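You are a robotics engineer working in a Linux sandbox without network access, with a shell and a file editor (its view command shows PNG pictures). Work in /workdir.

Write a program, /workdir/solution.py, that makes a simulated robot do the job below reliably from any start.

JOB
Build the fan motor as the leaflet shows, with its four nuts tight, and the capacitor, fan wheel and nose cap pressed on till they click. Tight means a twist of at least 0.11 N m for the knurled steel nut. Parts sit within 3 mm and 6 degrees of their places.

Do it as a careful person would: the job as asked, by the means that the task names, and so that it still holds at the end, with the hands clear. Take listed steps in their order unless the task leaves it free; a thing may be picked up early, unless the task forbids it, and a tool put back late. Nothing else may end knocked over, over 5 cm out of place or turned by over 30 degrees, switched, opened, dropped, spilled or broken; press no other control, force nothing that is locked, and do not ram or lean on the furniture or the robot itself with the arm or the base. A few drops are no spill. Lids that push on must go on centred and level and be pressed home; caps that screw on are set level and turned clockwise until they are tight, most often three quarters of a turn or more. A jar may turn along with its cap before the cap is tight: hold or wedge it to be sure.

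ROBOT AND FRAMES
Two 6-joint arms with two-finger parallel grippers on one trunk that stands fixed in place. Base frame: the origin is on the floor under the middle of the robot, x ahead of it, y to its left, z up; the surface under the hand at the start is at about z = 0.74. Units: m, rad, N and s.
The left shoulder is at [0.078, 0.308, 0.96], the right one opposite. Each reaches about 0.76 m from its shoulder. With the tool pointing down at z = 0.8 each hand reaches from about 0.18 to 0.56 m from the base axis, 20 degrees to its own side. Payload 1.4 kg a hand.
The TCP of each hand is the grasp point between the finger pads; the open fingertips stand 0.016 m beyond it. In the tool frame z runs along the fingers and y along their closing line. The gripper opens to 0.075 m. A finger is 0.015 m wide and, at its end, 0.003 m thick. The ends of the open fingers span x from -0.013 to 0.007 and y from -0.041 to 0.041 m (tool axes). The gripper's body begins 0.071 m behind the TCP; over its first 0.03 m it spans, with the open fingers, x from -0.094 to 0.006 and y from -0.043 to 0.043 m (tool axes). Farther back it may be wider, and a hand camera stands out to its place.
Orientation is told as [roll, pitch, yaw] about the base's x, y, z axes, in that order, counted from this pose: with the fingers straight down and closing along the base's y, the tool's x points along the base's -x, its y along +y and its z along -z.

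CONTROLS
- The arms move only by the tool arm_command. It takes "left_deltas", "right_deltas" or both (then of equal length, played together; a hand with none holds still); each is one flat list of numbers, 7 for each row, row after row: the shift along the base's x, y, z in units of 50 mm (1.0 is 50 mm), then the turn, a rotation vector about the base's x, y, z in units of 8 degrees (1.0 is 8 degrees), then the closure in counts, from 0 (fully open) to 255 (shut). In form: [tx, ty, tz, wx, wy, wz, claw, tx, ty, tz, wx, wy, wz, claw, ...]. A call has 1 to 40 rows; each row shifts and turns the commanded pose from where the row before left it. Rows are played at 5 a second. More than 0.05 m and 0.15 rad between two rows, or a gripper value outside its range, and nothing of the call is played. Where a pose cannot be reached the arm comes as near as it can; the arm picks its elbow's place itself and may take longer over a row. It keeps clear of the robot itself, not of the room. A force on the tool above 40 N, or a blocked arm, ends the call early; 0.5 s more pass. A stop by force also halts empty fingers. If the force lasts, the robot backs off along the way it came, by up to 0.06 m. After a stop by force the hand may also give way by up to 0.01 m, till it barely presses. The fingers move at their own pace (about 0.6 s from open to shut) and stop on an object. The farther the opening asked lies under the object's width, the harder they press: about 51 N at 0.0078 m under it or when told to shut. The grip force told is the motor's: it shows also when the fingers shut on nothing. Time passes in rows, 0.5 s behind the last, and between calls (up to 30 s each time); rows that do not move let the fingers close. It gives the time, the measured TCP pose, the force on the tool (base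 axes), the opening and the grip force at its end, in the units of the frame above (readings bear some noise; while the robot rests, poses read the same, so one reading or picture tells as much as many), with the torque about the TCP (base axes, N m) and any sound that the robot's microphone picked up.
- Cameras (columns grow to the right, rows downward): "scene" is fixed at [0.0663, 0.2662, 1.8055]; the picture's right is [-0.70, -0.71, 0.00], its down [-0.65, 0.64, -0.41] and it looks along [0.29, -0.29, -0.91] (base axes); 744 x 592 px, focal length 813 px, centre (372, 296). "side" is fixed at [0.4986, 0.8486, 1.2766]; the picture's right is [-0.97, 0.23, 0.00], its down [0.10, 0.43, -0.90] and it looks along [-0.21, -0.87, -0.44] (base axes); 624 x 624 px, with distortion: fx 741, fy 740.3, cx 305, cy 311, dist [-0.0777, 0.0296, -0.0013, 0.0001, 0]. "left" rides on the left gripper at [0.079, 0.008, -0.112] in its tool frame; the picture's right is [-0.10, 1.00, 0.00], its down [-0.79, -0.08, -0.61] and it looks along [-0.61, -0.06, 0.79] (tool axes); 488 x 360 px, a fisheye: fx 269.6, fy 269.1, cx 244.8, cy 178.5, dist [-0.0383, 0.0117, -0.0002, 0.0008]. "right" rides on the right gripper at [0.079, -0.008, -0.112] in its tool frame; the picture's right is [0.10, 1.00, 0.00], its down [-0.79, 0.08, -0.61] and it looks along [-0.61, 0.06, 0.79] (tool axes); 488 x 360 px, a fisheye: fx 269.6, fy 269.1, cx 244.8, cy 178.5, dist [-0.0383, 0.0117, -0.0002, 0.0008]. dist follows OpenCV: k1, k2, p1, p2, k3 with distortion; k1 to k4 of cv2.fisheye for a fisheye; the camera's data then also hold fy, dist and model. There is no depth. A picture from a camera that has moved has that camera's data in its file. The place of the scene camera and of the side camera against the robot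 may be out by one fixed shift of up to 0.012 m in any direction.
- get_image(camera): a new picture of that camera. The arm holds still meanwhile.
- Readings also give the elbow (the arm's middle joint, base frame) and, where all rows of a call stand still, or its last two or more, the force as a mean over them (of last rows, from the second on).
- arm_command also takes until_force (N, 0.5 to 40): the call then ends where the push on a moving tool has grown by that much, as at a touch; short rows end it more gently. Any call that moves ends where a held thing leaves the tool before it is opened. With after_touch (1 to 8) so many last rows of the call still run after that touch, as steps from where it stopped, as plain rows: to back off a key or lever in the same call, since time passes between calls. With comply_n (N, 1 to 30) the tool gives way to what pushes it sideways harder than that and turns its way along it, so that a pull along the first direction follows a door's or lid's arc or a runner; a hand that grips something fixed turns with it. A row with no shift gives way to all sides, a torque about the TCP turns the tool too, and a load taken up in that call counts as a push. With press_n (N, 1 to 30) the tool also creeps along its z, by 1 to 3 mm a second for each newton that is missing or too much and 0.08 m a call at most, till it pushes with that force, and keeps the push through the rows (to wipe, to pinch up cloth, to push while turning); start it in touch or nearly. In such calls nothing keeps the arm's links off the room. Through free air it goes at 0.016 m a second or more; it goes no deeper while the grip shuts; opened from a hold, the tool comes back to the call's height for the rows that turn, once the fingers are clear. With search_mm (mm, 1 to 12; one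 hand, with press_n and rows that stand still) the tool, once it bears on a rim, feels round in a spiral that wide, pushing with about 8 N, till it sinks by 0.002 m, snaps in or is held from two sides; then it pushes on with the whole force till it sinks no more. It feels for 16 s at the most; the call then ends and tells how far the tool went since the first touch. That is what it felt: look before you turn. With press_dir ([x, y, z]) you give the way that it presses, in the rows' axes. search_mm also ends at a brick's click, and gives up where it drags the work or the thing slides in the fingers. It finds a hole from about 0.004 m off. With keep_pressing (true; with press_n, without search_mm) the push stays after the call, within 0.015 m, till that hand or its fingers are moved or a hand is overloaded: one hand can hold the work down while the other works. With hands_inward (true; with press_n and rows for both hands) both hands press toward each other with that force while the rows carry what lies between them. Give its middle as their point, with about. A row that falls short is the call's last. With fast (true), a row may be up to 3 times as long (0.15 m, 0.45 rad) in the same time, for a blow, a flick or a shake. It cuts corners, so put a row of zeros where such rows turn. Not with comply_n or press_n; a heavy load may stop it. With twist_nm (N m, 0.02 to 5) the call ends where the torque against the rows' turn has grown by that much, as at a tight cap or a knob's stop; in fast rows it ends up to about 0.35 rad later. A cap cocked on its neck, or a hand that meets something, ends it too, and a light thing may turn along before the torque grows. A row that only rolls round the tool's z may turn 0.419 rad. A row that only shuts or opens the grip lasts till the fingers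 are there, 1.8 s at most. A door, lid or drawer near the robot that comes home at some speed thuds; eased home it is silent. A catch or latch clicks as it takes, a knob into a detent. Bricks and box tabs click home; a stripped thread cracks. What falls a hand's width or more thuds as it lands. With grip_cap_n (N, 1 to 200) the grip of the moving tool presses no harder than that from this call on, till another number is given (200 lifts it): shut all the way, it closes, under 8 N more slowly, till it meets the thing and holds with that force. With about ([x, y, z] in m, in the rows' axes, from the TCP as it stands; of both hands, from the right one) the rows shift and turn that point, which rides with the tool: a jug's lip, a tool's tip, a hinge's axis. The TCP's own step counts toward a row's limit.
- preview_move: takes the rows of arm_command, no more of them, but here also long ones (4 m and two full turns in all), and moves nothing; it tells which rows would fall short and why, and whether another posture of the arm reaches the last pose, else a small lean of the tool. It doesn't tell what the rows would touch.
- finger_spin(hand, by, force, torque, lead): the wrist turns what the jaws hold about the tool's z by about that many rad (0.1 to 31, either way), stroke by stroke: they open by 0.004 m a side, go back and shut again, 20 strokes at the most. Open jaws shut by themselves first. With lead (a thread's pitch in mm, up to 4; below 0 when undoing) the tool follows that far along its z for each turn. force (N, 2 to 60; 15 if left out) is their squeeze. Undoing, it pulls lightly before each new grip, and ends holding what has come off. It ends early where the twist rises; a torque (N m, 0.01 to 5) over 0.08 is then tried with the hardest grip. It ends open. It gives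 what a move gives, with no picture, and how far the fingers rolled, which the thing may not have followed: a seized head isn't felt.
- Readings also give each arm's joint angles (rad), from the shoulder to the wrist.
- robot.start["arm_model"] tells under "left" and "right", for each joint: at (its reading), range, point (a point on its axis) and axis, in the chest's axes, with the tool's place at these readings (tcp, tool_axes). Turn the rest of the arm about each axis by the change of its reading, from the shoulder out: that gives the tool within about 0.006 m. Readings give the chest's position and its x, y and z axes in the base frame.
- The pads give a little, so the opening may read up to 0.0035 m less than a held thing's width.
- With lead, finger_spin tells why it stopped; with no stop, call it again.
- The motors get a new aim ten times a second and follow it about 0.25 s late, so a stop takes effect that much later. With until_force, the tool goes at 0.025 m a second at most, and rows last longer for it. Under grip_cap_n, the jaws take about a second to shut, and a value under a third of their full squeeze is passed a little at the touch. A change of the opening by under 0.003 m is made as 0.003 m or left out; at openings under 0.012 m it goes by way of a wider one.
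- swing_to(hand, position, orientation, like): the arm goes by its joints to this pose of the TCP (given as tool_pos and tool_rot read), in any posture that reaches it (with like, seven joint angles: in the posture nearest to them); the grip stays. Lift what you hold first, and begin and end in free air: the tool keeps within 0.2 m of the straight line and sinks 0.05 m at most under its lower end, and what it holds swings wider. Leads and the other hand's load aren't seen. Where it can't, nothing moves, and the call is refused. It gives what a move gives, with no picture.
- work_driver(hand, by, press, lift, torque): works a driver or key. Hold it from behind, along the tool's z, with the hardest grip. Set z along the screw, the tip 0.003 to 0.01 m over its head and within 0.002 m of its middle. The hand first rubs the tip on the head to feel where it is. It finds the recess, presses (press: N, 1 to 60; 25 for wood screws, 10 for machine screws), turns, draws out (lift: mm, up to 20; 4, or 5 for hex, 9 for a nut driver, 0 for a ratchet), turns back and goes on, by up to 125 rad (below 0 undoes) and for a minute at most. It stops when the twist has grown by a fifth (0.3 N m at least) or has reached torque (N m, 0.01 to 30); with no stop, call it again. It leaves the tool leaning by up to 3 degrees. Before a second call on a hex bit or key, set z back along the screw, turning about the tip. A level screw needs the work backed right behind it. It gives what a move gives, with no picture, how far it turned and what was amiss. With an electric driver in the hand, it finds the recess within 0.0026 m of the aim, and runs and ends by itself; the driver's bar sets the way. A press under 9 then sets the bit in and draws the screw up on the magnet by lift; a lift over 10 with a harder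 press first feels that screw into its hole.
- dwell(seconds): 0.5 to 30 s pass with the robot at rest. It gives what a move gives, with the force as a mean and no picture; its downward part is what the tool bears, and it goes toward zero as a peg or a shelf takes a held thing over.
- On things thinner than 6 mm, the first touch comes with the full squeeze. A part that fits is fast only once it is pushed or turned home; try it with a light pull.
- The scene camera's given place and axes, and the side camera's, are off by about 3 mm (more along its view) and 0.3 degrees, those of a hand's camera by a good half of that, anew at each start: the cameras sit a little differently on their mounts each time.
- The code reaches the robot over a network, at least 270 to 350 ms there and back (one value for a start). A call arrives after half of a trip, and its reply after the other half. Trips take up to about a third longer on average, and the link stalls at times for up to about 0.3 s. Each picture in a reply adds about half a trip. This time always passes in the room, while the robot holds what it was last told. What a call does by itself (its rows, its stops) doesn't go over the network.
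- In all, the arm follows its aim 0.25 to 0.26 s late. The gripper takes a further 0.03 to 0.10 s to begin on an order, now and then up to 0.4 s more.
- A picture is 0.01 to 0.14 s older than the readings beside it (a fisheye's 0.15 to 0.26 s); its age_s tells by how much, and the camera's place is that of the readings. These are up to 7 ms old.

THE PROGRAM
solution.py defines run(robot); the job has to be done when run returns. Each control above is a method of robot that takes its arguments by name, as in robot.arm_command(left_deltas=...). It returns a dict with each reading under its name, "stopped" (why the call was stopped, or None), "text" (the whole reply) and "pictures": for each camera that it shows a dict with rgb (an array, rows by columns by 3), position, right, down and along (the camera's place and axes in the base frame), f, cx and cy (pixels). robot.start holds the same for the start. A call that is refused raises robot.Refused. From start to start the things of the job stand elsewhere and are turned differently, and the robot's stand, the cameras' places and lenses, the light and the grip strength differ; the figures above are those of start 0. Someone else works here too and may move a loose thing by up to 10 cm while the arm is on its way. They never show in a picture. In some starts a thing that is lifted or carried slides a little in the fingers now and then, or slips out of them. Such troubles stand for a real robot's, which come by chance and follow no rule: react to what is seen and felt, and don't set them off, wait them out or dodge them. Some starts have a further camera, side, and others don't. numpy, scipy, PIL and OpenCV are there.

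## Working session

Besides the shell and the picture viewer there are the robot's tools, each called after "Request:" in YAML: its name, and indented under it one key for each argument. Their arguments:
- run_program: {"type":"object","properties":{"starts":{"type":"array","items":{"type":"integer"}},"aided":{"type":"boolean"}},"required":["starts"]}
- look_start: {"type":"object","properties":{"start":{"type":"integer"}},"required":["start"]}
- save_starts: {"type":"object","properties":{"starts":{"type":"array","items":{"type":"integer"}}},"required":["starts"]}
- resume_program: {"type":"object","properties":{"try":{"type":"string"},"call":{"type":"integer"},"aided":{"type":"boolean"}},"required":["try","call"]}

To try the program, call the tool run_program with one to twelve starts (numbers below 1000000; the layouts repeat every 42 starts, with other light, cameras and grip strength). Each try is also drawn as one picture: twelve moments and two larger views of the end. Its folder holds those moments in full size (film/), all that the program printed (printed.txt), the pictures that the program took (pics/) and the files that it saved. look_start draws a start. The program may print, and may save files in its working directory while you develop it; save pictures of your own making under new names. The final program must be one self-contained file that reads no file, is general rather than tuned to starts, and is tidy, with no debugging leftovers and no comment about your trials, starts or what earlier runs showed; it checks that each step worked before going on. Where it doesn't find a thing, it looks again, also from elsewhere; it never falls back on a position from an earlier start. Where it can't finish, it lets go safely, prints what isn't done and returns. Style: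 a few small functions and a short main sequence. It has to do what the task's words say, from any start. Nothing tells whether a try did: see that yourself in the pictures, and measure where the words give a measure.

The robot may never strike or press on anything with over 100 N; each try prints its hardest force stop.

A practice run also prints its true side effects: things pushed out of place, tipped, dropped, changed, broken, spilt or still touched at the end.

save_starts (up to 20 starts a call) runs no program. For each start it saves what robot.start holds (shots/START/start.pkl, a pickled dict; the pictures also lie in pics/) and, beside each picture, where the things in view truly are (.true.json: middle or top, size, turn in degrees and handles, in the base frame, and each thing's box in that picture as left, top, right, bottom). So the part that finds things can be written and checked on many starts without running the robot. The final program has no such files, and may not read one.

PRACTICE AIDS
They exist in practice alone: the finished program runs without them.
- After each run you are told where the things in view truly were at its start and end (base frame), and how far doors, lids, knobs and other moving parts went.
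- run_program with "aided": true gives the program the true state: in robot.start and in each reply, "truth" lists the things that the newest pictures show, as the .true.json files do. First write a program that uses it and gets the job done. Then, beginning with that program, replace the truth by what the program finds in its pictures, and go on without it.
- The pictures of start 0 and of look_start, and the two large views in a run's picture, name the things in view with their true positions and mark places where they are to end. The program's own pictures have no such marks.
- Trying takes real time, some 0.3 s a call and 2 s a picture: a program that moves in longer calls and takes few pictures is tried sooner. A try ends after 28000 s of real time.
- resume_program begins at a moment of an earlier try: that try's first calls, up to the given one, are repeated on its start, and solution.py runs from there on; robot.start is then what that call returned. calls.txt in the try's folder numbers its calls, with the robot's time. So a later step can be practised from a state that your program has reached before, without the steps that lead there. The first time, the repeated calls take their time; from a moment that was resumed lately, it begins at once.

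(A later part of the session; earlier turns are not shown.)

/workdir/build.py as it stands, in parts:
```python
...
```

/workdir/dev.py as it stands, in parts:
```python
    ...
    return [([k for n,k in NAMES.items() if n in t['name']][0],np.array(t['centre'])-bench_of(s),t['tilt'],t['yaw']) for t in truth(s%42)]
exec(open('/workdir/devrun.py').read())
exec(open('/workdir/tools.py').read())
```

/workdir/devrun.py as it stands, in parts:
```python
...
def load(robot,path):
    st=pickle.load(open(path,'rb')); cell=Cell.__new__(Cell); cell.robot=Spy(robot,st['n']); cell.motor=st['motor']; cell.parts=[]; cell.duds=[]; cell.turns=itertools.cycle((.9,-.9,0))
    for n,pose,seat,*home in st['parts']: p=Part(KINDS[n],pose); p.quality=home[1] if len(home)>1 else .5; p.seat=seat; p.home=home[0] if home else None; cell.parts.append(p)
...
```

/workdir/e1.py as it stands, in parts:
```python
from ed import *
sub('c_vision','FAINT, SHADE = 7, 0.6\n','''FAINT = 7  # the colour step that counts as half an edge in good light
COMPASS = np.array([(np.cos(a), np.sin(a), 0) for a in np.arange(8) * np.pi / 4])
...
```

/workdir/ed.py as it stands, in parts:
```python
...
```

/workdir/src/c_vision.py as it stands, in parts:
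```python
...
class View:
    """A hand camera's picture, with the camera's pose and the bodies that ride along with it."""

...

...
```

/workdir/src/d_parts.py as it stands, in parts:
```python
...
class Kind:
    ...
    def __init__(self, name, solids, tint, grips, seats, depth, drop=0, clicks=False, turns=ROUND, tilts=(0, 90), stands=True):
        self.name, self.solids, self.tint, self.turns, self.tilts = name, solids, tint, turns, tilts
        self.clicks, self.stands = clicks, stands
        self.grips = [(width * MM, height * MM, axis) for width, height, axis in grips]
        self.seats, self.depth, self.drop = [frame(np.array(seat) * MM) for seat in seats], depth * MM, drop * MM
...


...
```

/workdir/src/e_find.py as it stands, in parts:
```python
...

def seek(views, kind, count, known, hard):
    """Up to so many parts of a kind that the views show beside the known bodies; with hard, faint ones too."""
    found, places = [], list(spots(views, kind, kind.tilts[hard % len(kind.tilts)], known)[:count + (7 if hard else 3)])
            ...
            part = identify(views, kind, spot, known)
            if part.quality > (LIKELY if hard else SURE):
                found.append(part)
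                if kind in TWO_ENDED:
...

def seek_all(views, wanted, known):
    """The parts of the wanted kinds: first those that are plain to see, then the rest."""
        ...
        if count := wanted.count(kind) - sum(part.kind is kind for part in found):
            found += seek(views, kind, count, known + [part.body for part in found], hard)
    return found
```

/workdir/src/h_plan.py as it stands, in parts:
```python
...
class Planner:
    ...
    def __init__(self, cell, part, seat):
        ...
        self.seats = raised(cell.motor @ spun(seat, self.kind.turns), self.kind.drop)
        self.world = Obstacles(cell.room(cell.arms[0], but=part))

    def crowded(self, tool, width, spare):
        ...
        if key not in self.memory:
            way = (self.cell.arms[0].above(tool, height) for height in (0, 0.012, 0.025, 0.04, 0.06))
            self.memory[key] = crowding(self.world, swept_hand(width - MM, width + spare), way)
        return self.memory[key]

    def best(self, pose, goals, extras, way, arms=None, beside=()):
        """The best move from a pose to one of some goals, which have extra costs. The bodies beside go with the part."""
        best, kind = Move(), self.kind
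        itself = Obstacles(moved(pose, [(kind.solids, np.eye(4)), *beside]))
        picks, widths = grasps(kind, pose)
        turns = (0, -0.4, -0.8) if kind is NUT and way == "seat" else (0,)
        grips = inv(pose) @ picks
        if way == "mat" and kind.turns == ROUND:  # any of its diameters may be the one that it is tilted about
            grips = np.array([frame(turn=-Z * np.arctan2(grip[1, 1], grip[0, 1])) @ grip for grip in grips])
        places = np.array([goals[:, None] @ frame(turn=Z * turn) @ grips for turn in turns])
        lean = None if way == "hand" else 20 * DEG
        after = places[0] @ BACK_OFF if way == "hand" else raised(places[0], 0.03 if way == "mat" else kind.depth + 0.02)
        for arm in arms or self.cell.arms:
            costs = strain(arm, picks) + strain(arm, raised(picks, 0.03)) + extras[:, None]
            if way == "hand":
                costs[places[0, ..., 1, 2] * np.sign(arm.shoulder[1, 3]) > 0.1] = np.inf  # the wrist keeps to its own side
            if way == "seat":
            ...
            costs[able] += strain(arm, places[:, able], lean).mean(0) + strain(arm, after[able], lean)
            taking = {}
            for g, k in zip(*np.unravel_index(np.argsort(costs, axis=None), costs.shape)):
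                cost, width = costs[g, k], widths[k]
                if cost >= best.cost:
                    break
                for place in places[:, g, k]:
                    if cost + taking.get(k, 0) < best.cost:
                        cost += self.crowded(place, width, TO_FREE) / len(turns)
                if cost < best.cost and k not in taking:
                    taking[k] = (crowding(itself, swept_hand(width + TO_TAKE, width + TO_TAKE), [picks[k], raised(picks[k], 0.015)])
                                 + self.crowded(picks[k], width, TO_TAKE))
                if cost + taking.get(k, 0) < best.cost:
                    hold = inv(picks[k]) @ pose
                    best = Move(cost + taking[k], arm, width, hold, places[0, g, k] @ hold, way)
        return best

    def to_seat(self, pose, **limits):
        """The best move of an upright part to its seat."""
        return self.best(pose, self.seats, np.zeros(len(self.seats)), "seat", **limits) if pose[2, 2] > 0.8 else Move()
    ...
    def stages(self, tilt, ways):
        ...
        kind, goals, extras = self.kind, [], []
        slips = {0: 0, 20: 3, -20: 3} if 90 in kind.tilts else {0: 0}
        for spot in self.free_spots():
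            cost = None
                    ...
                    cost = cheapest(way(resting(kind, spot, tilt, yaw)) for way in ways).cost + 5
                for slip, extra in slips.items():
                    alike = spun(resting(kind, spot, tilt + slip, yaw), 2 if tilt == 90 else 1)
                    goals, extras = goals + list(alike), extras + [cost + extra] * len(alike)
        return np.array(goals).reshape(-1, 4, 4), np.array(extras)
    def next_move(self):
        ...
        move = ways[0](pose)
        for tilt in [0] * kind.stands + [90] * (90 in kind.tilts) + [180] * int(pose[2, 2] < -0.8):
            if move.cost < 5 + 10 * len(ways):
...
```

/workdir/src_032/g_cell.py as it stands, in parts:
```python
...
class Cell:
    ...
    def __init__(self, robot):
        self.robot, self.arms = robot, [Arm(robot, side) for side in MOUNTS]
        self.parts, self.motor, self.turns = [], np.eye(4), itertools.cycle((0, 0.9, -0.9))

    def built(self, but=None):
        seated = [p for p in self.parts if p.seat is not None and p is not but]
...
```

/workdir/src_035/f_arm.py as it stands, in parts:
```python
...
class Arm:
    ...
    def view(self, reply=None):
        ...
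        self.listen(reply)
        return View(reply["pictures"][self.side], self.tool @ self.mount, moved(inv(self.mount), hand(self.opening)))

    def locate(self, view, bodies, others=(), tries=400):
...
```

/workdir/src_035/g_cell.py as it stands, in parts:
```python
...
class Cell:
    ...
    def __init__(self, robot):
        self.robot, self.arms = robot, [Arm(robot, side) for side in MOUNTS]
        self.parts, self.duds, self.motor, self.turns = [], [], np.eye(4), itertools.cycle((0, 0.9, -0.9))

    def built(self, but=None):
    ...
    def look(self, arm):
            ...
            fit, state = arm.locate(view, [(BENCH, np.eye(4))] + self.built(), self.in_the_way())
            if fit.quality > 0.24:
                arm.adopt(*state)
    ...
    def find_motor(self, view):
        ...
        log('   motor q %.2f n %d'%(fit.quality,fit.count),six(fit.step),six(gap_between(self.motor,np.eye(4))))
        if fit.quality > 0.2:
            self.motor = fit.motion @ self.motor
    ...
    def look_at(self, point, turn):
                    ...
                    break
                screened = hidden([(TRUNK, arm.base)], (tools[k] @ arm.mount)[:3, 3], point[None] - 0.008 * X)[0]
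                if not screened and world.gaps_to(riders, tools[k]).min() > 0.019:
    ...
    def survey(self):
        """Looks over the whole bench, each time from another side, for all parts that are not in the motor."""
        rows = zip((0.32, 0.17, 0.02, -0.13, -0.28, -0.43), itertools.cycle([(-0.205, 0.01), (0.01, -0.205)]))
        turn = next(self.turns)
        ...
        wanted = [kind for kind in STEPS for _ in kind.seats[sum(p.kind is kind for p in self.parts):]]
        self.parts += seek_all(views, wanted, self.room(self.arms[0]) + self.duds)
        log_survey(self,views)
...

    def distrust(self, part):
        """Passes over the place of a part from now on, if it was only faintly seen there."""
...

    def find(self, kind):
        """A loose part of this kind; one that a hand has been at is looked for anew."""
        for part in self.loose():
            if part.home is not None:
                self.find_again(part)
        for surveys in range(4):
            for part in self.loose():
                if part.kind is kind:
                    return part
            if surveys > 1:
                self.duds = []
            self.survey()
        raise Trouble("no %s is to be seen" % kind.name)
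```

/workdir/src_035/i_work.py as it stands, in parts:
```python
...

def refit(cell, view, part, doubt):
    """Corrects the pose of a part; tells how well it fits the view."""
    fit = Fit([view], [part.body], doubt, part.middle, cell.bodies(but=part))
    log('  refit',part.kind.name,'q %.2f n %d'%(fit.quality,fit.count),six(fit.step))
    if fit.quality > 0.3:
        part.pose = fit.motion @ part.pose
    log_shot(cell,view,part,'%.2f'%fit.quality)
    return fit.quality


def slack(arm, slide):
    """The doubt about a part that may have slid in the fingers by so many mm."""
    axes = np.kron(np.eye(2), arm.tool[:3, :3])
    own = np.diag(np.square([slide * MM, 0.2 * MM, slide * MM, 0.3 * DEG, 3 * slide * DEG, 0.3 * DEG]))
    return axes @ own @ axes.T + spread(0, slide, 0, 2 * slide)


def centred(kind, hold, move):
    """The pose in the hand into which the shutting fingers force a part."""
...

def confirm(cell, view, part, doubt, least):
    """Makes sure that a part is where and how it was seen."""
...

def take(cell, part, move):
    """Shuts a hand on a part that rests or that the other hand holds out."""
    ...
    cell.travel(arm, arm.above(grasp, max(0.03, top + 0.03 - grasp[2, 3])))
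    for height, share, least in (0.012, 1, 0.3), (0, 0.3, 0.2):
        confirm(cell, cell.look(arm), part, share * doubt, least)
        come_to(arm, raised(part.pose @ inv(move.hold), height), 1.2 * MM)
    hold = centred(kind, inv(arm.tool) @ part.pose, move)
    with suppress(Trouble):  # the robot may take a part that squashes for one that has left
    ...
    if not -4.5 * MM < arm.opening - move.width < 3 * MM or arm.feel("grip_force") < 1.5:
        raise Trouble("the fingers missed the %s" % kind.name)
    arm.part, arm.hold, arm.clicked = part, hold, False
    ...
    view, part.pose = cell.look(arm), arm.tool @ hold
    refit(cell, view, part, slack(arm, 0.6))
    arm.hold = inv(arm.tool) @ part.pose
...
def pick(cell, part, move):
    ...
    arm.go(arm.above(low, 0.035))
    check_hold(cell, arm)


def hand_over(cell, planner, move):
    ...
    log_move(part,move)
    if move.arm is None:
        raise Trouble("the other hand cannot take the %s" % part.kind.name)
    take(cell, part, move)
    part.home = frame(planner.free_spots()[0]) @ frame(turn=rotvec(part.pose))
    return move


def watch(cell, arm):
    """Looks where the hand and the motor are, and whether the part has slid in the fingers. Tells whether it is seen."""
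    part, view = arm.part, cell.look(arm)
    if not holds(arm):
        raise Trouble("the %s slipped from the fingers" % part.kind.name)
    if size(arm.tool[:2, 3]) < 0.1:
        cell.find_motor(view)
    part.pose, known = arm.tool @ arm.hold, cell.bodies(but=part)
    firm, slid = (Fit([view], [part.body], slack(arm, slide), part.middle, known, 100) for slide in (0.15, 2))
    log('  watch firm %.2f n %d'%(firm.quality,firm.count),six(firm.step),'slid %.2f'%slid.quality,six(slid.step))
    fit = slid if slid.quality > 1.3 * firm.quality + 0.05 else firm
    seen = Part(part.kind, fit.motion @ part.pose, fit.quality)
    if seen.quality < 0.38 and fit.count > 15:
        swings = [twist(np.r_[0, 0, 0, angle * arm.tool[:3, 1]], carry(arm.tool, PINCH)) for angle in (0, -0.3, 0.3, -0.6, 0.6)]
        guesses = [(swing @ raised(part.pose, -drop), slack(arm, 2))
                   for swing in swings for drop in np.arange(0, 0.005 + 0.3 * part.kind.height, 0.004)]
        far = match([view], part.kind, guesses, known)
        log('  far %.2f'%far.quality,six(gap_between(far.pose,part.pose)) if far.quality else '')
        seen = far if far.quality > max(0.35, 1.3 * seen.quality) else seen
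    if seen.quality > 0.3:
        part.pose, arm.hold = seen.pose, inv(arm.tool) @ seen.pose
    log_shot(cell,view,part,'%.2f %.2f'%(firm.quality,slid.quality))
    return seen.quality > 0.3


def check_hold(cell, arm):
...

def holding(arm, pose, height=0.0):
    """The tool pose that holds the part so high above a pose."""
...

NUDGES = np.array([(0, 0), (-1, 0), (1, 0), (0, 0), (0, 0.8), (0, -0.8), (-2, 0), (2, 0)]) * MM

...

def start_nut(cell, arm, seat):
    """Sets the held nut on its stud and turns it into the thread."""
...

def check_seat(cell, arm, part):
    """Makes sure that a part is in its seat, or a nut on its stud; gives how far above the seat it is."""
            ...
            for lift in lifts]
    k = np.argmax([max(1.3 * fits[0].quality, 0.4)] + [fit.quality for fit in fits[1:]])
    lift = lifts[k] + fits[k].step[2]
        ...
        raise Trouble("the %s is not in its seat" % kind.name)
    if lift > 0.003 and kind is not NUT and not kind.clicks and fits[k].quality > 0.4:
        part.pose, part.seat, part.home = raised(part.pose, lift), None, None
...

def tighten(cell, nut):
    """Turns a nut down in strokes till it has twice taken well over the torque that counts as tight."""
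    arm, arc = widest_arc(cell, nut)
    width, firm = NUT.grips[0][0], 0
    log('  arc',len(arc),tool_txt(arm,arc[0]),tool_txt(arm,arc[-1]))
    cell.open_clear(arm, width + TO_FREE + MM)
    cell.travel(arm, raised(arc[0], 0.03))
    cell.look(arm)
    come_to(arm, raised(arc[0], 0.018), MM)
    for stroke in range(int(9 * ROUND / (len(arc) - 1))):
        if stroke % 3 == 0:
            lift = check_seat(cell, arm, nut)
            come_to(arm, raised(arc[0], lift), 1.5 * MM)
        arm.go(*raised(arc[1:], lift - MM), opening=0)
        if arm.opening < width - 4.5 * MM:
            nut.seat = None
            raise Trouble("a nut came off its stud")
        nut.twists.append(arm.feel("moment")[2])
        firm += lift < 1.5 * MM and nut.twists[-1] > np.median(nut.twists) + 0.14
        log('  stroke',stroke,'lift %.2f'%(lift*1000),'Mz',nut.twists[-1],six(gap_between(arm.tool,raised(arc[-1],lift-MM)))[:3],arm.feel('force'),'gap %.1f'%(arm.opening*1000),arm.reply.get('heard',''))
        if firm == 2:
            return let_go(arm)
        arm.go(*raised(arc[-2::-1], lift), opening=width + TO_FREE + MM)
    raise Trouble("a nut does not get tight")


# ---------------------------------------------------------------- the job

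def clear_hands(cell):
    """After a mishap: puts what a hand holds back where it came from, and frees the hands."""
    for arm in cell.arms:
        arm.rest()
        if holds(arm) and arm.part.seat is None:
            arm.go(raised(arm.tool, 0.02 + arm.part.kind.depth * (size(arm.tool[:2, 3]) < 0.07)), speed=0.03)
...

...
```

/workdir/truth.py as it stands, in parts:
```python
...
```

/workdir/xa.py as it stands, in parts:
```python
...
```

```bash
cd /workdir && for s in 630 292 403 175; do echo "-- $s"; awk '/  arc /{printf "\narc %s %s:",$2,$3} /  stroke /{ if ($2%3==0) printf " [%s]",$4; printf " %d",$6*100}' runs/035_start$s/log.txt; echo; done
```

```text
-- 630

arc 9 right: [4.22] 7 8 7 [3.53] 7 10 6 [2.65] 6 7 5 [2.23] 9 6 7 [1.23] 7 9 5 [0.29] 6 8 19 [-0.59] 34 19 12 [-1.06] 20 13 15 [-1.03] 28
arc 11 left: [4.86] 3 5 7 [4.06] 9 2 6 [2.90] 5 7 4 [2.03] 4 6 6 [0.95] 4 9 37 [0.14] 41
arc 9 left: [4.83] 5 9 4 [4.39] 2 7 4 [3.54] 3 6 1 [2.83] 2 8 5 [1.96] 6 5 5 [1.14] 10 2 10 [0.51] 3 4 6 [0.49] 0 8 15
arc 9 left: [0.38] 18 18 16 [0.31] 19 20 26 [0.37] 21
arc 11 right: [4.86] 11 7 10 [3.91] 10 10 5 [3.25] 5 4 4 [2.08] 11 9 4 [1.15] 2 5 17 [0.22] 7 5 9 [0.30] 10 11 13
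arc 11 right: [0.44] 13 11 15 [0.22] 17 23 21 [0.41] 23 22 19 [0.23] 24 25 26
-- 292

arc 10 right: [3.75] 3 7 2 [3.64] 8 9 5 [2.54] 2 5 1 [1.55] 18 5 10 [0.47] 8 10 6 [-0.05] 13 9 43 [-1.44] 17 18
arc 9 right: [-0.58] 17 21 22 [-0.94] 20 17 15 [-0.77] 17 13 21 [-0.60] 20 17 18 [-0.51] 18 23 18 [-0.51] 15 18 18 [-0.45] 44 44
arc 11 left: [4.82] 6 4 6 [3.87] 9 8 1 [3.06] 3 7 7 [2.46] 6 5 5 [0.91] 7 8 10 [0.18] 23 15 20 [0.24] 18 27
arc 11 right: [4.00] 6 4 1 [3.13] 3 2 6 [2.06] 3 7 6 [0.98] 5 6 7 [0.30] 8 8 4 [-0.41] 12 9 41 [-1.01] 46
arc 11 right: [4.55] 4 6 0 [3.78] 9 6 3 [2.81] 2 6 5 [1.78] 6 10 9 [1.12] 4 5 36 [0.39] 42
-- 403

arc 6 right: [4.75] 8 3 10 [3.81] 3 8 5 [3.30] 2 11 6 [2.87] 6 7 7 [2.45] 6 7 7 [1.82] 9 11 14 [1.18] 7 4 7 [0.99] 7 10 12 [0.49] 5 6 7 [-0.01] 6 41 5 [0.08] 8 10 10 [-0.07] 14 13 18 [-0.25] 19 20 24
arc 8 left: [4.67] 7 0 7 [4.33] 7 3 10 [3.62] 5 8 2 [2.95] 2 8 7 [2.27] 4 9 5 [1.63] 9 6 5 [0.81] 7 4 15 [0.29] 5 8 -2 [0.29] 7 37 51
arc 6 left: [4.98] 4 5 9 [4.44] 5 7 6 [4.07] 7 5 6 [3.81] 9 4 8 [3.28] 9 5 6 [2.64] 13 5 6 [2.35] 3 5 9 [2.04] 10 9 8 [1.61] 9 11 1 [1.16] 7 20 33 [1.26] 34
-- 175

arc 9 right: [3.88] 6 8 7 [3.62] 9 9 8 [2.95] 6 7 7 [1.84] 7 8 4 [1.45] 7 7 4 [0.70] 7 11 27 [-0.10] 52
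arc 11 left: [4.45] 8 4 4 [3.70] 5 9 6 [3.03] 2 4 4 [1.87] -2 0 7 [0.99] 9 6 16 [0.21] 11 13 7 [0.06] 6 4 14
arc 11 left: [-0.26] 11 17 17 [0.00] 18 25 27
arc 11 right: [4.09] 5 8 11 [4.57] 5 7 3 [3.72] 3 5 9 [2.69] 6 8 7 [1.84] 6 9 28 [0.53] 9 8 42 [-0.07] 13 18
arc 11 right: [0.64] 8 5 15 [0.18] 16 -1 19 [0.15] 16 14 16 [0.42] 8 4
arc 11 right: [1.14] 10 10 15 [-0.19] 7
```

```bash
cd /workdir && cat > e4.py <<'E'
from ed import *
# detector: duds are places that only block faint hits
sub('e_find','def seek(views, kind, count, known, hard):\n    """Up to so many parts of a kind that the views show beside the known bodies; with hard, faint ones too."""',
 'def seek(views, kind, count, known, hard, duds=()):\n    """Up to so many parts of a kind that the views show beside the known bodies; with hard, faint ones too, except at duds."""')
sub('e_find','            if part.quality > (LIKELY if hard else SURE):\n','            if part.quality > SURE or hard and part.quality > LIKELY and all(size(part.middle - dud) > kind.radius for dud in duds):\n')
sub('e_find','def seek_all(views, wanted, known):','def seek_all(views, wanted, known, duds=()):')
sub('e_find','for part in found], hard)','for part in found], hard, duds)')
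# the trunk hides things
sub('f_arm','''        return View(reply["pictures"][self.side], self.tool @ self.mount, moved(inv(self.mount), hand(self.opening)))
''','''        pose = self.tool @ self.mount
        return View(reply["pictures"][self.side], pose, moved(inv(pose), moved(self.tool, hand(self.opening)) + [(TRUNK, self.base)]))
''')
sub('c_vision','with the camera\'s pose and the bodies that ride along with it.','with the camera\'s pose and the robot\'s own bodies as seen from there.')
sub('g_cell','''        self.parts, self.duds, self.motor, self.turns = [], [], np.eye(4), itertools.cycle((0, 0.9, -0.9))
''','''        self.parts, self.motor, self.turns = [], np.eye(4), itertools.cycle((0, 0.9, -0.9))
        self.duds, self.failed = [], []  # places where no part was after all; arms and tool poses that did not work
''')
sub('g_cell','if fit.quality > 0.24:','if fit.quality > 0.27:')
sub('g_cell','if fit.quality > 0.2:','if fit.quality > 0.23:')
sub('g_cell','point[None] - 0.008 * X)[0]','point[None] - 0.02 * X)[0]')
sub('g_cell','(-0.205, 0.01), (0.01, -0.205)','(-0.21, 0.01), (0.01, -0.21)')
sub('g_cell','self.room(self.arms[0]) + self.duds)','self.room(self.arms[0]), self.duds)',2)
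between('g_cell','    def distrust(',None,'''    def find(self, kind):
        """The plainest loose part of this kind; one that a hand has been at is looked for anew."""
        for part in self.loose():
            if part.home is not None:
                self.find_again(part)
        for surveys in range(4):
            if parts := [part for part in self.loose() if part.kind is kind]:
                return max(parts, key=lambda part: part.quality)
            if surveys > 1:
                self.duds = []
            self.survey()
        raise Trouble("no %s is to be seen" % kind.name)


''')
# planner
sub('h_plan','''        self.world = Obstacles(cell.room(cell.arms[0], but=part))
''','''        self.room = cell.room(cell.arms[0], but=part)
        self.world, self.trunk = Obstacles(self.room), Obstacles(self.room[-1:])
''')
sub('h_plan','''            way = (self.cell.arms[0].above(tool, height) for height in (0, 0.012, 0.025, 0.04, 0.06))
            self.memory[key] = crowding(self.world, swept_hand(width - MM, width + spare), way)
        return self.memory[key]
''','''            way = (self.cell.arms[0].above(tool, height) for height in (0, 0.012, 0.025, 0.04, 0.06))
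            fingers = swept_hand(width - MM, width + spare)
            self.memory[key] = crowding(self.world, fingers, way)
            if tool[0, 3] < self.room[-1][1][0, 3] + 0.35:  # the robot shies away from its own trunk
                self.memory[key] += 600 * (0.02 - self.trunk.gaps_to(fingers, tool).min())
        return self.memory[key]

    def screened(self, arm, tool, pose):
        """A cost for the share of the part that is hidden from the hand's camera on its way to a grasp."""
        eye = (arm.above(tool, 0.02) @ arm.mount)[:3, 3]
        return 6 * hidden(self.room, eye, carry(pose, self.kind.solids[0].points)).mean()

    def shunned(self, arm, tools):
        """A cost for tool poses like those in which the arm has failed."""
        return sum(3 * np.exp(-(((tools - tool) * (1.6, 1.6, 1.6, 30)) ** 2).sum((-1, -2)))
                   for other, tool in self.cell.failed if other is arm)
''')
sub('h_plan','''            costs = strain(arm, picks) + strain(arm, raised(picks, 0.03)) + extras[:, None]
''','''            costs = strain(arm, picks) + strain(arm, raised(picks, 0.03)) + extras[:, None]
            costs += self.shunned(arm, picks) + self.shunned(arm, places[0])
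''')
sub('h_plan','''                                 + self.crowded(picks[k], width, TO_TAKE))''','''                                 + self.crowded(picks[k], width, TO_TAKE) + self.screened(arm, picks[k], pose))''')
sub('h_plan','''        slips = {0: 0, 20: 3, -20: 3} if 90 in kind.tilts else {0: 0}
''','''        slips = [0, 20, -20][:3 if kind.lying else 1] + [40, -40] * (kind is NOSE)
''')
sub('h_plan','for slip, extra in slips.items():','for slip in slips:')
sub('h_plan','2 if tilt == 90 else 1)','2 if tilt % 180 else 1)')
sub('h_plan','[cost + extra] * len(alike)','[cost + 0.15 * abs(slip)] * len(alike)')
sub('h_plan','[90] * (90 in kind.tilts)','kind.lying')
sub('d_parts','        self.clicks, self.stands = clicks, stands\n','        self.clicks, self.stands, self.lying = clicks, stands, [tilt for tilt in tilts if 45 < tilt < 135]\n')
# work
between('i_work','def refit(','def centred(','''def refit(cell, view, part, doubt):
    """Corrects the pose of a part by a view; gives the fit."""
    fit = Fit([view], [part.body], doubt, part.middle, cell.bodies(but=part))
    log('  refit',part.kind.name,'q %.2f n %d'%(fit.quality,fit.count),six(fit.step))
    if fit.quality > 0.33:
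        part.pose = fit.motion @ part.pose
    log_shot(cell,view,part,'%.2f'%fit.quality)
    return fit


def slack(arm, shift, slide):
    """The doubt about a part that may have shifted between the pads and slid down by so many mm."""
    axes, swing = np.kron(np.eye(2), arm.tool[:3, :3]), 3 * max(shift, slide)
    own = np.diag(np.square([shift * MM, 0.2 * MM, shift * MM, 0.3 * DEG, swing * DEG, 0.3 * DEG]))
    return axes @ own @ axes.T + spread(0, slide, 0, 0.6 * swing)


''')
between('i_work','def confirm(','def take(','''def confirm(cell, view, part, doubt):
    """Makes sure that a part is where and how it was seen, as far as the view shows it."""
    kind, known, fit = part.kind, cell.bodies(but=part), refit(cell, view, part, doubt)
    if fit.count < 18:
        return
    if part in cell.loose():
        own, other = Part(kind, part.pose, fit), identify([view], kind, part.middle, known) if fit.quality < SURE else None
        log('  other',pose_txt(other) if other and other.fit else '','%.2f'%other.quality if other else '','own %.2f'%own.quality)
        if changed := other and other.quality > max(own.quality + 0.08, LIKELY + 0.05):
            part.pose = other.pose
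        askew = abs(unit(view.eye - part.middle) @ part.pose[:3, 2]) < 0.88
        if kind in TWO_ENDED and askew and turn_round([view], part, doubt, known, 0.02) or changed:
            part.home = None
            raise Trouble("the %s lies in another way" % kind.name)
    if fit.quality < 0.3:
        cell.duds.append(part.middle)
        raise Trouble("the %s is not where it was" % kind.name)


''')
sub('i_work','''    for height, share, least in (0.012, 1, 0.3), (0, 0.3, 0.2):
        confirm(cell, cell.look(arm), part, share * doubt, least)
        come_to(arm, raised(part.pose @ inv(move.hold), height), 1.2 * MM)
''','''    confirm(cell, cell.look(arm), part, doubt)
    come_to(arm, raised(part.pose @ inv(move.hold), 0.012), 1.2 * MM)
    refit(cell, cell.look(arm), part, 0.3 * doubt)
    come_to(arm, part.pose @ inv(move.hold), 1.2 * MM)
''')
sub('i_work','''        raise Trouble("the fingers missed''','''        cell.duds.append(part.middle)
        raise Trouble("the fingers missed''')
sub('i_work','slack(arm, 0.6))','slack(arm, 0.6, 0.3))')
sub('i_work','    check_hold(cell, arm)\n','    watch(cell, arm)\n')
between('i_work','def watch(','def holding(','''def watch(cell, arm):
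    """Looks where the hand and the motor are, and whether the part has slid in the fingers."""
    part, view = arm.part, cell.look(arm)
    if not holds(arm):
        raise Trouble("the %s slipped from the fingers" % part.kind.name)
    if size(arm.tool[:2, 3]) < 0.1:
        cell.find_motor(view)
    part.pose, known, loose = arm.tool @ arm.hold, cell.bodies(but=part), slack(arm, 0.4, 2)
    firm, slid = (Fit([view], [part.body], doubt, part.middle, known, 100) for doubt in (slack(arm, 0.15, 0.15), loose))
    log('  watch firm %.2f n %d'%(firm.quality,firm.count),six(firm.step),'slid %.2f'%slid.quality,six(slid.step))
    fit = slid if slid.quality > max(0.4, 1.3 * firm.quality + 0.05) else firm
    pose = fit.motion @ part.pose
    if fit.quality < 0.42 and fit.count > 15:
        swings = [twist(np.r_[0, 0, 0, angle * arm.tool[:3, 1]], carry(arm.tool, PINCH)) for angle in (0, -0.3, 0.3, -0.6, 0.6)]
        drops = np.arange(0, 0.005 + 0.3 * part.kind.height, 0.004)
        far = match([view], part.kind, [(swing @ raised(part.pose, -drop), loose) for swing in swings for drop in drops], known)
        log('  far %.2f'%far.quality,six(gap_between(far.pose,part.pose)) if far.quality else '')
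        if far.quality > max(0.42, 1.35 * fit.quality):
            fit, pose = far.fit, far.pose
    if fit.quality > 0.33:
        part.pose, arm.hold = pose, inv(arm.tool) @ pose
    log_shot(cell,view,part,'%.2f %.2f'%(firm.quality,slid.quality))


''')
between('i_work','def start_nut(','def check_seat(','''def clings(arm):
    """Whether the held nut withstands a light tug upward and away from the motor's middle."""
    before = arm.tool
    arm.go(frame(0.008 * unit((before @ arm.hold)[:3, 3] * (1, 1, 0)) + 0.006 * Z) @ before, speed=0.025)
    way = size((arm.tool - before)[:3, 3])
    log('  tug %.1f'%(way*1000),six(gap_between(arm.tool,before)),arm.feel('force'))
    arm.go(before, speed=0.025)
    return way < 0.003


def start_nut(cell, arm, seat):
    """Sets the held nut on its stud and turns it into the thread."""
    for nudge in 1.5 * NUDGES:
        pose = hover(cell, arm, seat, NUT.depth + 0.002, nudge)
        down = [holding(arm, pose @ frame(turn=-Z * turn), 0.0025) for turn in (0, 0.4, 0.8)]
        arm.go(down[0], speed=0.015)
        log('  nut down  ',six(gap_between(arm.tool@arm.hold,pose)),arm.feel('force'))
        rub(arm, down[0], 0.002, 0.003)
        log('  nut rubbed',six(gap_between(arm.tool@arm.hold,pose)),arm.feel('force'))
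        arm.go(*down[1:])
        log('  nut turned',six(gap_between(arm.tool@arm.hold,pose)),arm.feel('force'))
        if clings(arm):
            return
        arm.go(*raised(np.array(down[1::-1]), 0.003), raised(down[0], 0.014))
    raise Trouble("a nut does not go on its stud")


''')
sub('i_work','max(1.3 * fits[0].quality, 0.4)]','max(1.3 * fits[0].quality, 0.45)]')
sub('i_work','and fits[k].quality > 0.4:','and fits[k].quality > 0.45:')
between('i_work','def tighten(','# ---------------------------------------------------------------- the job','''def tighten(cell, nut):
    """Turns a nut down in strokes till it has twice taken well over the torque that counts as tight."""
    arm, arc = widest_arc(cell, nut)
    width, firm = NUT.grips[0][0], 0
    log('  arc',len(arc),tool_txt(arm,arc[0]),tool_txt(arm,arc[-1]))
    cell.open_clear(arm, width + TO_FREE + MM)
    cell.travel(arm, raised(arc[0], 0.03))
    cell.look(arm)
    come_to(arm, raised(arc[0], 0.018), MM)
    for stroke in range(int(9 * ROUND / (len(arc) - 1))):
        if stroke % 3 == 0:
            lift = check_seat(cell, arm, nut)
            come_to(arm, raised(arc[0], lift), 1.5 * MM)
        if stroke == 0:
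            arm.go(opening=0)
            if arm.opening < width - 4.5 * MM:
                nut.seat = None
                raise Trouble("a nut came off its stud")
        lift -= PITCH * (len(arc) - 1) / ROUND
        for k, piece in enumerate(np.array_split(raised(arc[1:], max(lift, 0) - 0.7 * MM), len(arc) // 2 if lift < MM else 1)):
            arm.go(*piece, opening=None if k else 0)
            nut.twists.append(arm.feel("moment")[2])
            firm += lift < 1.8 * MM and nut.twists[-1] > min(np.median(nut.twists), 0.08) + 0.17
            log('  stroke',stroke,'lift %.2f'%(lift*1000),'Mz',nut.twists[-1],k,six(gap_between(arm.tool,piece[-1]))[:3],arm.feel('force'),'gap %.1f'%(arm.opening*1000),arm.reply.get('heard',''))
            if firm == 2:
                return let_go(arm)
        if arm.opening < width - 4.5 * MM:
            raise Trouble("the fingers slipped off a nut")
        arm.go(*raised(arc[-2::-1], max(lift, 0)), opening=width + TO_FREE + MM)
    raise Trouble("a nut does not get tight")


''')
sub('i_work','NUDGES = np.array(','PITCH = 0.75 * MM\nNUDGES = np.array(')
between('i_work','    if move.arm is None:\n        cell.distrust(part)','def install(','''    if move.arm is None:
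        cell.duds.append(part.middle)
        raise Trouble("no hand can take the %s to its place" % kind.name)
    cell.failed.append((move.arm, part.pose @ inv(move.hold)))
    pick(cell, part, move)
    cell.failed[-1] = move.arm, move.goal @ inv(move.hold)
    if move.way == "hand":
        move = hand_over(cell, planner, move)
    (insert if move.way == "seat" else set_down)(cell, move.arm, move.goal)
    cell.failed.pop()


''')
sub('i_work','''    troubled = False
    for _ in range(12):''','''    troubled, cell.failed = False, []
    for _ in range(14):''')
sub('devrun.py','cell.duds=[];','cell.duds=[]; cell.failed=[];')
E
python3 e4.py && python3 build.py devdraw.py devrun.py xa.py && (python3 t17.py 0 > v/b0.txt 2>&1 &) ; cd /workdir; timeout 500 python3 t30.py "[7,30,36,18]" nut,nose,capac 2>&1 | cut -c1-230 | sed 's/ q \[[^]]*\]//g'
```

```text
(no output)
```

```bash
cd /workdir; cat v/b0.txt; (timeout 900 python3 -u t30.py "[7,30,36,18]" nut,nose,capac > v/p.txt 2>&1 &); sleep 150; cut -c1-230 v/p.txt | sed 's/ q \[[^]]*\]//g'
```

```text
630 bush: 73 capa: 72 ring: 71 core: 74 roto: 70 coll: 73 slee: 74 74 66 65 plat: 63 nut: 68 65 60 59 whee: 67 cap: 53 [0] | ph 23[97, 379] 39[-184, 77] t 21
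403 bush: 65 capa: 56 ring: 70 core: 73 roto: 65 coll: 71 slee: 69 60 56 54 plat: 56 nut: 55 53 50 38(9mm,89/90) whee: 71 cap: 47 [0] | ph 38[-187, 379] 38[-203, -351] t 67
292 bush: 72 capa: 59 ring: 72 core: 75 roto: 63 coll: 76 slee: 71 61 61 60 plat: 58 nut: 62 58 56 54 whee: 58 cap: 46 [0] | ph 38[-189, 392] 35[-200, 21] t 45
204 bush: 72 capa: 66 ring: 71 core: 73 roto: 64 coll: 75 slee: 68 64 59 57 plat: 53 nut: 54(1mm,0/180) 53(2mm,179/0) 51(3mm,0/0) 43(3mm,90/180) whee: 58 cap: 51 [0] | ph 35[-187, 389] 40[-202, -87] t 63
175 bush: 61 capa: 62 ring: 68 core: 72 roto: 64 coll: 75 slee: 71 70 64 62 plat: 57 nut: 63 61 60 39(197mm,90/0) whee: 56 cap: 57(0mm,138/0) [138] | ph 31[-57, -290] 36[-17, 265] t 32
83 bush: 66 capa: 65 ring: 70 core: 78 roto: 69 coll: 71 slee: 68 68 64 62 plat: 64 nut: 65 64 62 60 whee: 72 cap: 58 [0] | ph 47[104, -400] 34[-126, -426] t 21
73 bush: 68 capa: 67 ring: 66 core: 66 roto: 62 coll: 71 slee: 69 59 59 54 plat: 56 nut: 68 66 55 44 whee: 57 cap: 46 [0] | ph 34[-201, 48] 30[-234, -444] t 58
=== layout 7 7 [ 0.389 -0.11   0.751]
15.6s MOVE mat 20.4 capacitor at [-188.0, 4.0, 7.0] tilt 90 yaw 88 right head -1 lean -19 -> right head 90 lean -19 capacitor at [-110.0, 80.0, 7.0] tilt 90 yaw 
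 1.0s MOVE hand 11.1 capacitor at [-110.0, 80.0, 7.0] tilt 90 yaw 180 left head -90 lean 29 -> left head 60 lean -60 capacitor at [-76.0, 109.0, 150.0] tilt 2
      MOVE seat 4.1 capacitor at [-76.0, 109.0, 150.0] tilt 2 yaw -29 right head -29 lean 20 -> right head 0 lean 17 
 2.4s MOVE seat 4.1 nut at [-101.0, -148.0, 9.0] tilt 0 yaw 24 right head 54 lean 15 -> right head -15 lean 15 
 2.0s MOVE seat 11.6 nut at [-165.0, -291.0, 9.0] tilt 0 yaw -129 right head -84 lean 14 -> right head 135 lean 14 
 1.6s MOVE seat 4.0 nut at [-97.0, -313.0, 9.0] tilt 0 yaw 25 right head -64 lean 14 -> right head 74 lean 15 
110.3s MOVE mat 44.7 nut at [-222.0, -198.0, -6.0] tilt 180 yaw -156 right head -5 lean -29 -> right head 90 lean 40 nut at [-90.0, 140.0, 9.0] tilt 109 yaw -30
 8.7s MOVE mat 18.0 nut at [-90.0, 140.0, 8.0] tilt 90 yaw -30 right head 59 lean 35 -> right head -30 lean -34 nut at [-150.0, -160.0, 10.0] tilt 19 yaw -120
 3.0s MOVE seat 4.8 nut at [-148.0, -161.0, 8.0] tilt 0 yaw 0 right head 90 lean 20 -> right head 74 lean 20 
 3.7s MOVE seat 4.2 nose cap at [-13.0, 97.0, 13.0] tilt 0 yaw 0 right head 29 lean 14 -> right head 14 lean 14 
=== layout 30 30 [ 0.389 -0.06   0.751]
 0.1s MOVE seat 1.4 capacitor at [-40.0, -155.0, 22.0] tilt 0 yaw 0 right head 0 lean -14 -> right head 0 lean -14 
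```

```bash
cd /workdir && pkill -f t30.py; cat > e5.py <<'E'
from ed import *
between('h_plan','            taking = {}\n','    def to_seat(','''            taking = {}
            for g, k in zip(*np.unravel_index(np.argsort(costs, axis=None), costs.shape)):
                cost, width = costs[g, k], widths[k]
                if cost >= best.cost:
                    break
                if way != "seat" and k not in taking:
                    taking[k] = self.taking(arm, picks[k], width, pose, itself)
                for place in places[:, g, k]:
                    if cost + taking.get(k, 0) < best.cost:
                        cost += self.crowded(place, width, TO_FREE) / len(turns)
                if cost < best.cost and k not in taking:
                    taking[k] = self.taking(arm, picks[k], width, pose, itself)
                if cost + taking.get(k, 0) < best.cost:
                    hold = inv(picks[k]) @ pose
                    best = Move(cost + taking[k], arm, width, hold, places[0, g, k] @ hold, way)
        return best

''')
between('h_plan','    def screened(','    def shunned(','''    def taking(self, arm, tool, width, pose, itself):
        """The cost of a grasp: for what is near the hand, and for the share of the part that its camera cannot see."""
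        eye = (arm.above(tool, 0.02) @ arm.mount)[:3, 3]
        return (crowding(itself, swept_hand(width + TO_TAKE, width + TO_TAKE), [tool, raised(tool, 0.015)])
                + self.crowded(tool, width, TO_TAKE) + 6 * hidden(self.room, eye, carry(pose, self.kind.solids[0].points)).mean())

''')
sub('g_cell','self.duds, self.failed = [], []  # places where no part was after all; arms and tool poses that did not work',
'''self.duds = [np.array([x, y, 0]) * MM * 0.98 for x in MAT[0] for y in MAT[1]]  # where faint finds are no parts
        self.failed = []  # the arms and tool poses that did not work for the present part''')
E
python3 e5.py; (timeout 900 python3 -u t30.py "[7,30,36,18]" nut,nose,capac > v/p.txt 2>&1 &); sleep 200; cut -c1-260 v/p.txt | sed 's/ q \[[^]]*\]//g' | grep -v "seat [0-9]\.[0-9]"; tail -n +8 v/b0.txt
```

```text
=== layout 7 7 [ 0.389 -0.11   0.751]
16.4s MOVE mat 20.4 capacitor at [-188.0, 4.0, 7.0] tilt 90 yaw 88 right head -1 lean -19 -> right head 90 lean -19 capacitor at [-110.0, 80.0, 7.0] tilt 90 yaw 180
 1.0s MOVE hand 11.1 capacitor at [-110.0, 80.0, 7.0] tilt 90 yaw 180 left head -90 lean 29 -> left head 60 lean -60 capacitor at [-76.0, 109.0, 150.0] tilt 2 yaw -29
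 1.9s MOVE seat 11.6 nut at [-165.0, -291.0, 9.0] tilt 0 yaw -129 right head -84 lean 14 -> right head 135 lean 14 
126.1s MOVE mat 44.7 nut at [-222.0, -198.0, -6.0] tilt 180 yaw -156 right head -5 lean -29 -> right head 90 lean 40 nut at [-90.0, 140.0, 9.0] tilt 109 yaw -30
 8.2s MOVE mat 18.0 nut at [-90.0, 140.0, 8.0] tilt 90 yaw -30 right head 59 lean 35 -> right head -30 lean -34 nut at [-150.0, -160.0, 10.0] tilt 19 yaw -120
=== layout 30 30 [ 0.389 -0.06   0.751]
67 bush: 76 capa: 58 ring: 70 core: 72 roto: 69 coll: 74 slee: 72 68 68 66 plat: 64 nut: 63 62 59 53 whee: 73 cap: 48 [0] | ph 32[-150, 194] 41[-150, 190] t 37
60 bush: 59 capa: 67(6mm,52/127) ring: 69 core: 65 roto: 52 coll: 66 slee: 67 60 58 56 plat: 58 nut: 67 66 58 48 whee: 49 cap: 56 [0] | ph 36[-15, -401] 30[-16, -408] t 56
57 bush: 74 capa: 50 ring: 71 core: 77 roto: 71 coll: 68 slee: 69 69 66 65 plat: 54 nut: 69 67 66 56 whee: 57 cap: 51 [0] | ph 37[35, -203] 33[-234, -439] t 36
48 bush: 70 capa: 62 ring: 71 core: 70 roto: 63 coll: 65 slee: 64 62 60 56 plat: 59 nut: 62 60 57 49 whee: 66 cap: 47 [0] | ph 30[-187, -399] 38[-242, -346] t 44
30 bush: 76 capa: 58 ring: 72 core: 75 roto: 67 coll: 78 slee: 73 71 71 70 plat: 53 nut:- 59 45 44(3mm,89/90) whee: 67 cap: 53 [0] | ph 46[-221, -33] 34[-207, -206] t 39
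12 bush: 70 capa: 62 ring: 68 core: 75 roto: 67 coll: 75 slee: 75 74 71 60 plat: 57 nut: 66 54 54 50 whee: 51 cap: 51 [0] | ph 34[-69, -414] 36[-139, 192] t 62
```

```bash
cd /workdir && pkill -f t30.py; cat > t69.py <<'E'
exec(open('dev.py').read())
import cProfile,pstats
cell=fake(7,False); log=print
for kind in STEPS[:8]:
    for seat in kind.seats: [p for p in cell.loose() if p.kind is kind][0].seat=seat
part=[p for p in cell.loose() if p.kind is NUT and p.pose[2,2]<0][0]
P=Planner(cell,part,NUT.seats[3]); b=Planner.best
def best(s,*a,**k):
    t=time.time(); m=b(s,*a,**k); T.append((k.get('way') or a[3],time.time()-t,m.cost)); return m
T=[]; Planner.best=best
cProfile.run('m=P.next_move()','v/prof'); log_move(part,m)
for w in ('seat','mat'): print(w,sum(x[0]==w for x in T),sum(x[1] for x in T if x[0]==w),[(round(x[1],1),round(x[2],1)) for x in T if x[0]==w and x[1]>1.5])
pstats.Stats('v/prof').sort_stats('cumtime').print_stats(12)
E
python3 t69.py | cut -c1-170
```

```text
MOVE mat 44.8 nut at [-222.0, -198.0, -6.0] tilt 180 yaw -156 right head -5 lean -29 q [-0.1, 0.6, 0.9, 0.6, -0.0, 0.0] -> right head 90 lean 40 q [0.8, 0.5, 0.7, -0.2, 0
seat 7 6.8828511238098145 [(2.9, np.float64(4.4))]
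mat 171 123.54204487800598 [(2.5, np.float64(32.9)), (1.5, inf), (2.0, np.float64(33.3)), (1.7, inf), (2.3, inf), (1.7, inf), (2.3, np.float64(32.9)), (1.6, np.float64(32
Fri Dec 25 10:58:23 2026    v/prof

         9004538 function calls (9004363 primitive calls) in 130.986 seconds

   Ordered by: cumulative time
   List reduced from 185 to 12 due to restriction <12>

   ncalls  tottime  percall  cumtime  percall filename:lineno(function)
        1    0.000    0.000  130.986  130.986 {built-in method builtins.exec}
        1    0.000    0.000  130.986  130.986 <string>:1(<module>)
        1    0.000    0.000  130.986  130.986 /workdir/src/h_plan.py:175(next_move)
      178    0.196    0.001  130.426    0.733 /workdir/t69.py:8(best)
      178   11.925    0.067  130.230    0.732 /workdir/src/h_plan.py:86(best)
        3    0.012    0.004  128.220   42.740 /workdir/src/h_plan.py:161(stages)
      122    0.001    0.000  127.743    1.047 /workdir/src/h_plan.py:12(cheapest)
  300/125    0.002    0.000  127.742    1.022 {built-in method builtins.min}
      406    0.003    0.000  127.740    0.315 /workdir/src/h_plan.py:169(<genexpr>)
     1424   10.890    0.008   63.476    0.045 /workdir/src/g_cell.py:16(strain)
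     1424   17.989    0.013   40.092    0.028 /workdir/src/f_arm.py:55(angles_to)
    10400    0.263    0.000   37.563    0.004 /workdir/src/h_plan.py:75(taking)
```

```bash
cd /workdir && cat > t70.py <<'E'
exec(open('dev.py').read())
cell=fake(175); log=print
for kind in STEPS[:10]:
    for seat in kind.seats: [p for p in cell.loose() if p.kind is kind][0].seat=seat
part=cell.loose()[0]; print(pose_txt(part))
vs,known=case('035',175); items=[]
for t in (125,140,160,175):
    NOSE.tilts=(t,); b=match(vs,NOSE,[(resting(NOSE,np.r_[part.middle[:2],0],t,y),spread(3,.5,3,20)) for y in range(0,360,30)],known); print(t,pose_txt(b),'%.2f'%b.quality)
    for v in nearest(vs,part.middle,2): items.append((draw(v,[[b.body]],6,(b.middle,22,22)),'%d'%t))
items+=[(draw(v,[],6,(b.middle,22,22)),'') for v in nearest(vs,part.middle,4)]
sheet(items,4)
for k in range(4):
    t=time.time(); m=Planner(cell,part,NOSE.seats[0]).next_move(); print('%.0fs'%(time.time()-t),end=' '); log_move(part,m)
    if m.way!='mat': break
    tl=np.arccos(m.goal[2,2])/DEG; part.pose=resting(NOSE,np.r_[carry(m.goal,NOSE.middle)[:2],0],0 if tl<50 else 125,np.arctan2(m.goal[1,0],m.goal[0,0])/DEG)
E
python3 t70.py | sed 's/ q \[[^]]*\]//g'; tail -n +14 v/b0.txt
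```

```text
nose cap at [-45.0, -446.0, -3.0] tilt 138 yaw 9
125 nose cap at [-47.0, -443.0, 9.0] tilt 123 yaw 6 0.36
140 nose cap at [-48.0, -446.0, 9.0] tilt 141 yaw 12 0.33
160 nose cap at [-47.0, -441.0, 8.0] tilt 160 yaw 48 0.38
175 nose cap at [-48.0, -440.0, 8.0] tilt 172 yaw 54 0.34
17s MOVE mat 30.0 nose cap at [-45.0, -446.0, -3.0] tilt 138 yaw 9 right head -71 lean -20 -> right head -44 lean -6 nose cap at [-150.0, -160.0, 9.0] tilt 125 yaw 37
9s MOVE mat 22.0 nose cap at [-150.0, -160.0, 9.0] tilt 125 yaw 37 right head -52 lean -35 -> right head 60 lean 49 nose cap at [10.0, 220.0, 18.0] tilt 39 yaw 150
1s MOVE seat 3.2 nose cap at [10.0, 220.0, 13.0] tilt 0 yaw 150 right head 59 lean 20 -> right head 14 lean 20 
10 bush: 67 capa: 57 ring: 67 core: 71 roto: 65 coll: 71 slee: 67 62 60 54 plat: 52 nut: 65 63 57 50 whee: 59 cap: 39 [0] | ph 29[-186, 381] 25[-64, -294] t 46
8 bush: 69 capa: 69 ring: 68 core: 77 roto: 69 coll: 73 slee: 74 66 65 63 plat: 58 nut: 68 67 64 62 whee: 67 cap:- [] | ph 31[-126, 86] 40[-127, 85] t 35
4 bush: 69 capa: 53 ring: 70 core: 76 roto: 66 coll: 70 slee: 64 64 61 61 plat: 55 nut: 60 58 51 51 whee: 76 cap:- [] | ph 28[-136, -400] 34[-122, -394] t 44
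```

```bash
cd /workdir && cat > t71.py <<'E'
exec(open('dev.py').read())
items=[]
for run,s,xy in (('031',8,(-127,85)),('031',4,(-122,-394)),('031',10,None),('035',630,(-184,77)),('old',67,(-150,190)),('035',204,(-202,-87))):
    vs,known=case(run,s)
    if xy is None: xy=[carry(p,NOSE.middle)[:2]*1000 for n,p in pickle.load(open(f'v/found{s}.pkl','rb')) if n=='nose cap'][0]
    spot=np.r_[np.array(xy)*MM,.01]; b=identify(vs,NOSE,spot,known); print(s,pose_txt(b),'belief %.2f q %.2f weakest %.2f n %d'%(b.quality,b.fit.quality,b.fit.weakest,b.fit.count))
    for v in nearest(vs,b.middle,2): items+=[(draw(v,[],5,(b.middle,22,22)),'%d'%s),(draw(v,[[b.body]],5,(b.middle,22,22)),'%d'%s)]
sheet(items,4)
E
python3 t71.py
```

```text
8 nose cap at [-126.0, 78.0, 8.0] tilt 170 yaw 53 belief 0.31 q 0.33 weakest 0.22 n 150
4 nose cap at [-123.0, -394.0, 13.0] tilt 0 yaw 0 belief 0.34 q 0.53 weakest 0.21 n 72
10 nose cap at [-137.0, -244.0, 13.0] tilt 0 yaw 0 belief 0.40 q 0.50 weakest 0.24 n 75
630 nose cap at [-185.0, 78.0, 9.0] tilt 117 yaw -152 belief 0.34 q 0.37 weakest 0.26 n 106
67 nose cap at [-151.0, 190.0, 10.0] tilt 149 yaw -147 belief 0.35 q 0.37 weakest 0.22 n 127
204 nose cap at [-201.0, -84.0, -2.0] tilt 104 yaw 10 belief 0.24 q 0.37 weakest 0.15 n 113
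```

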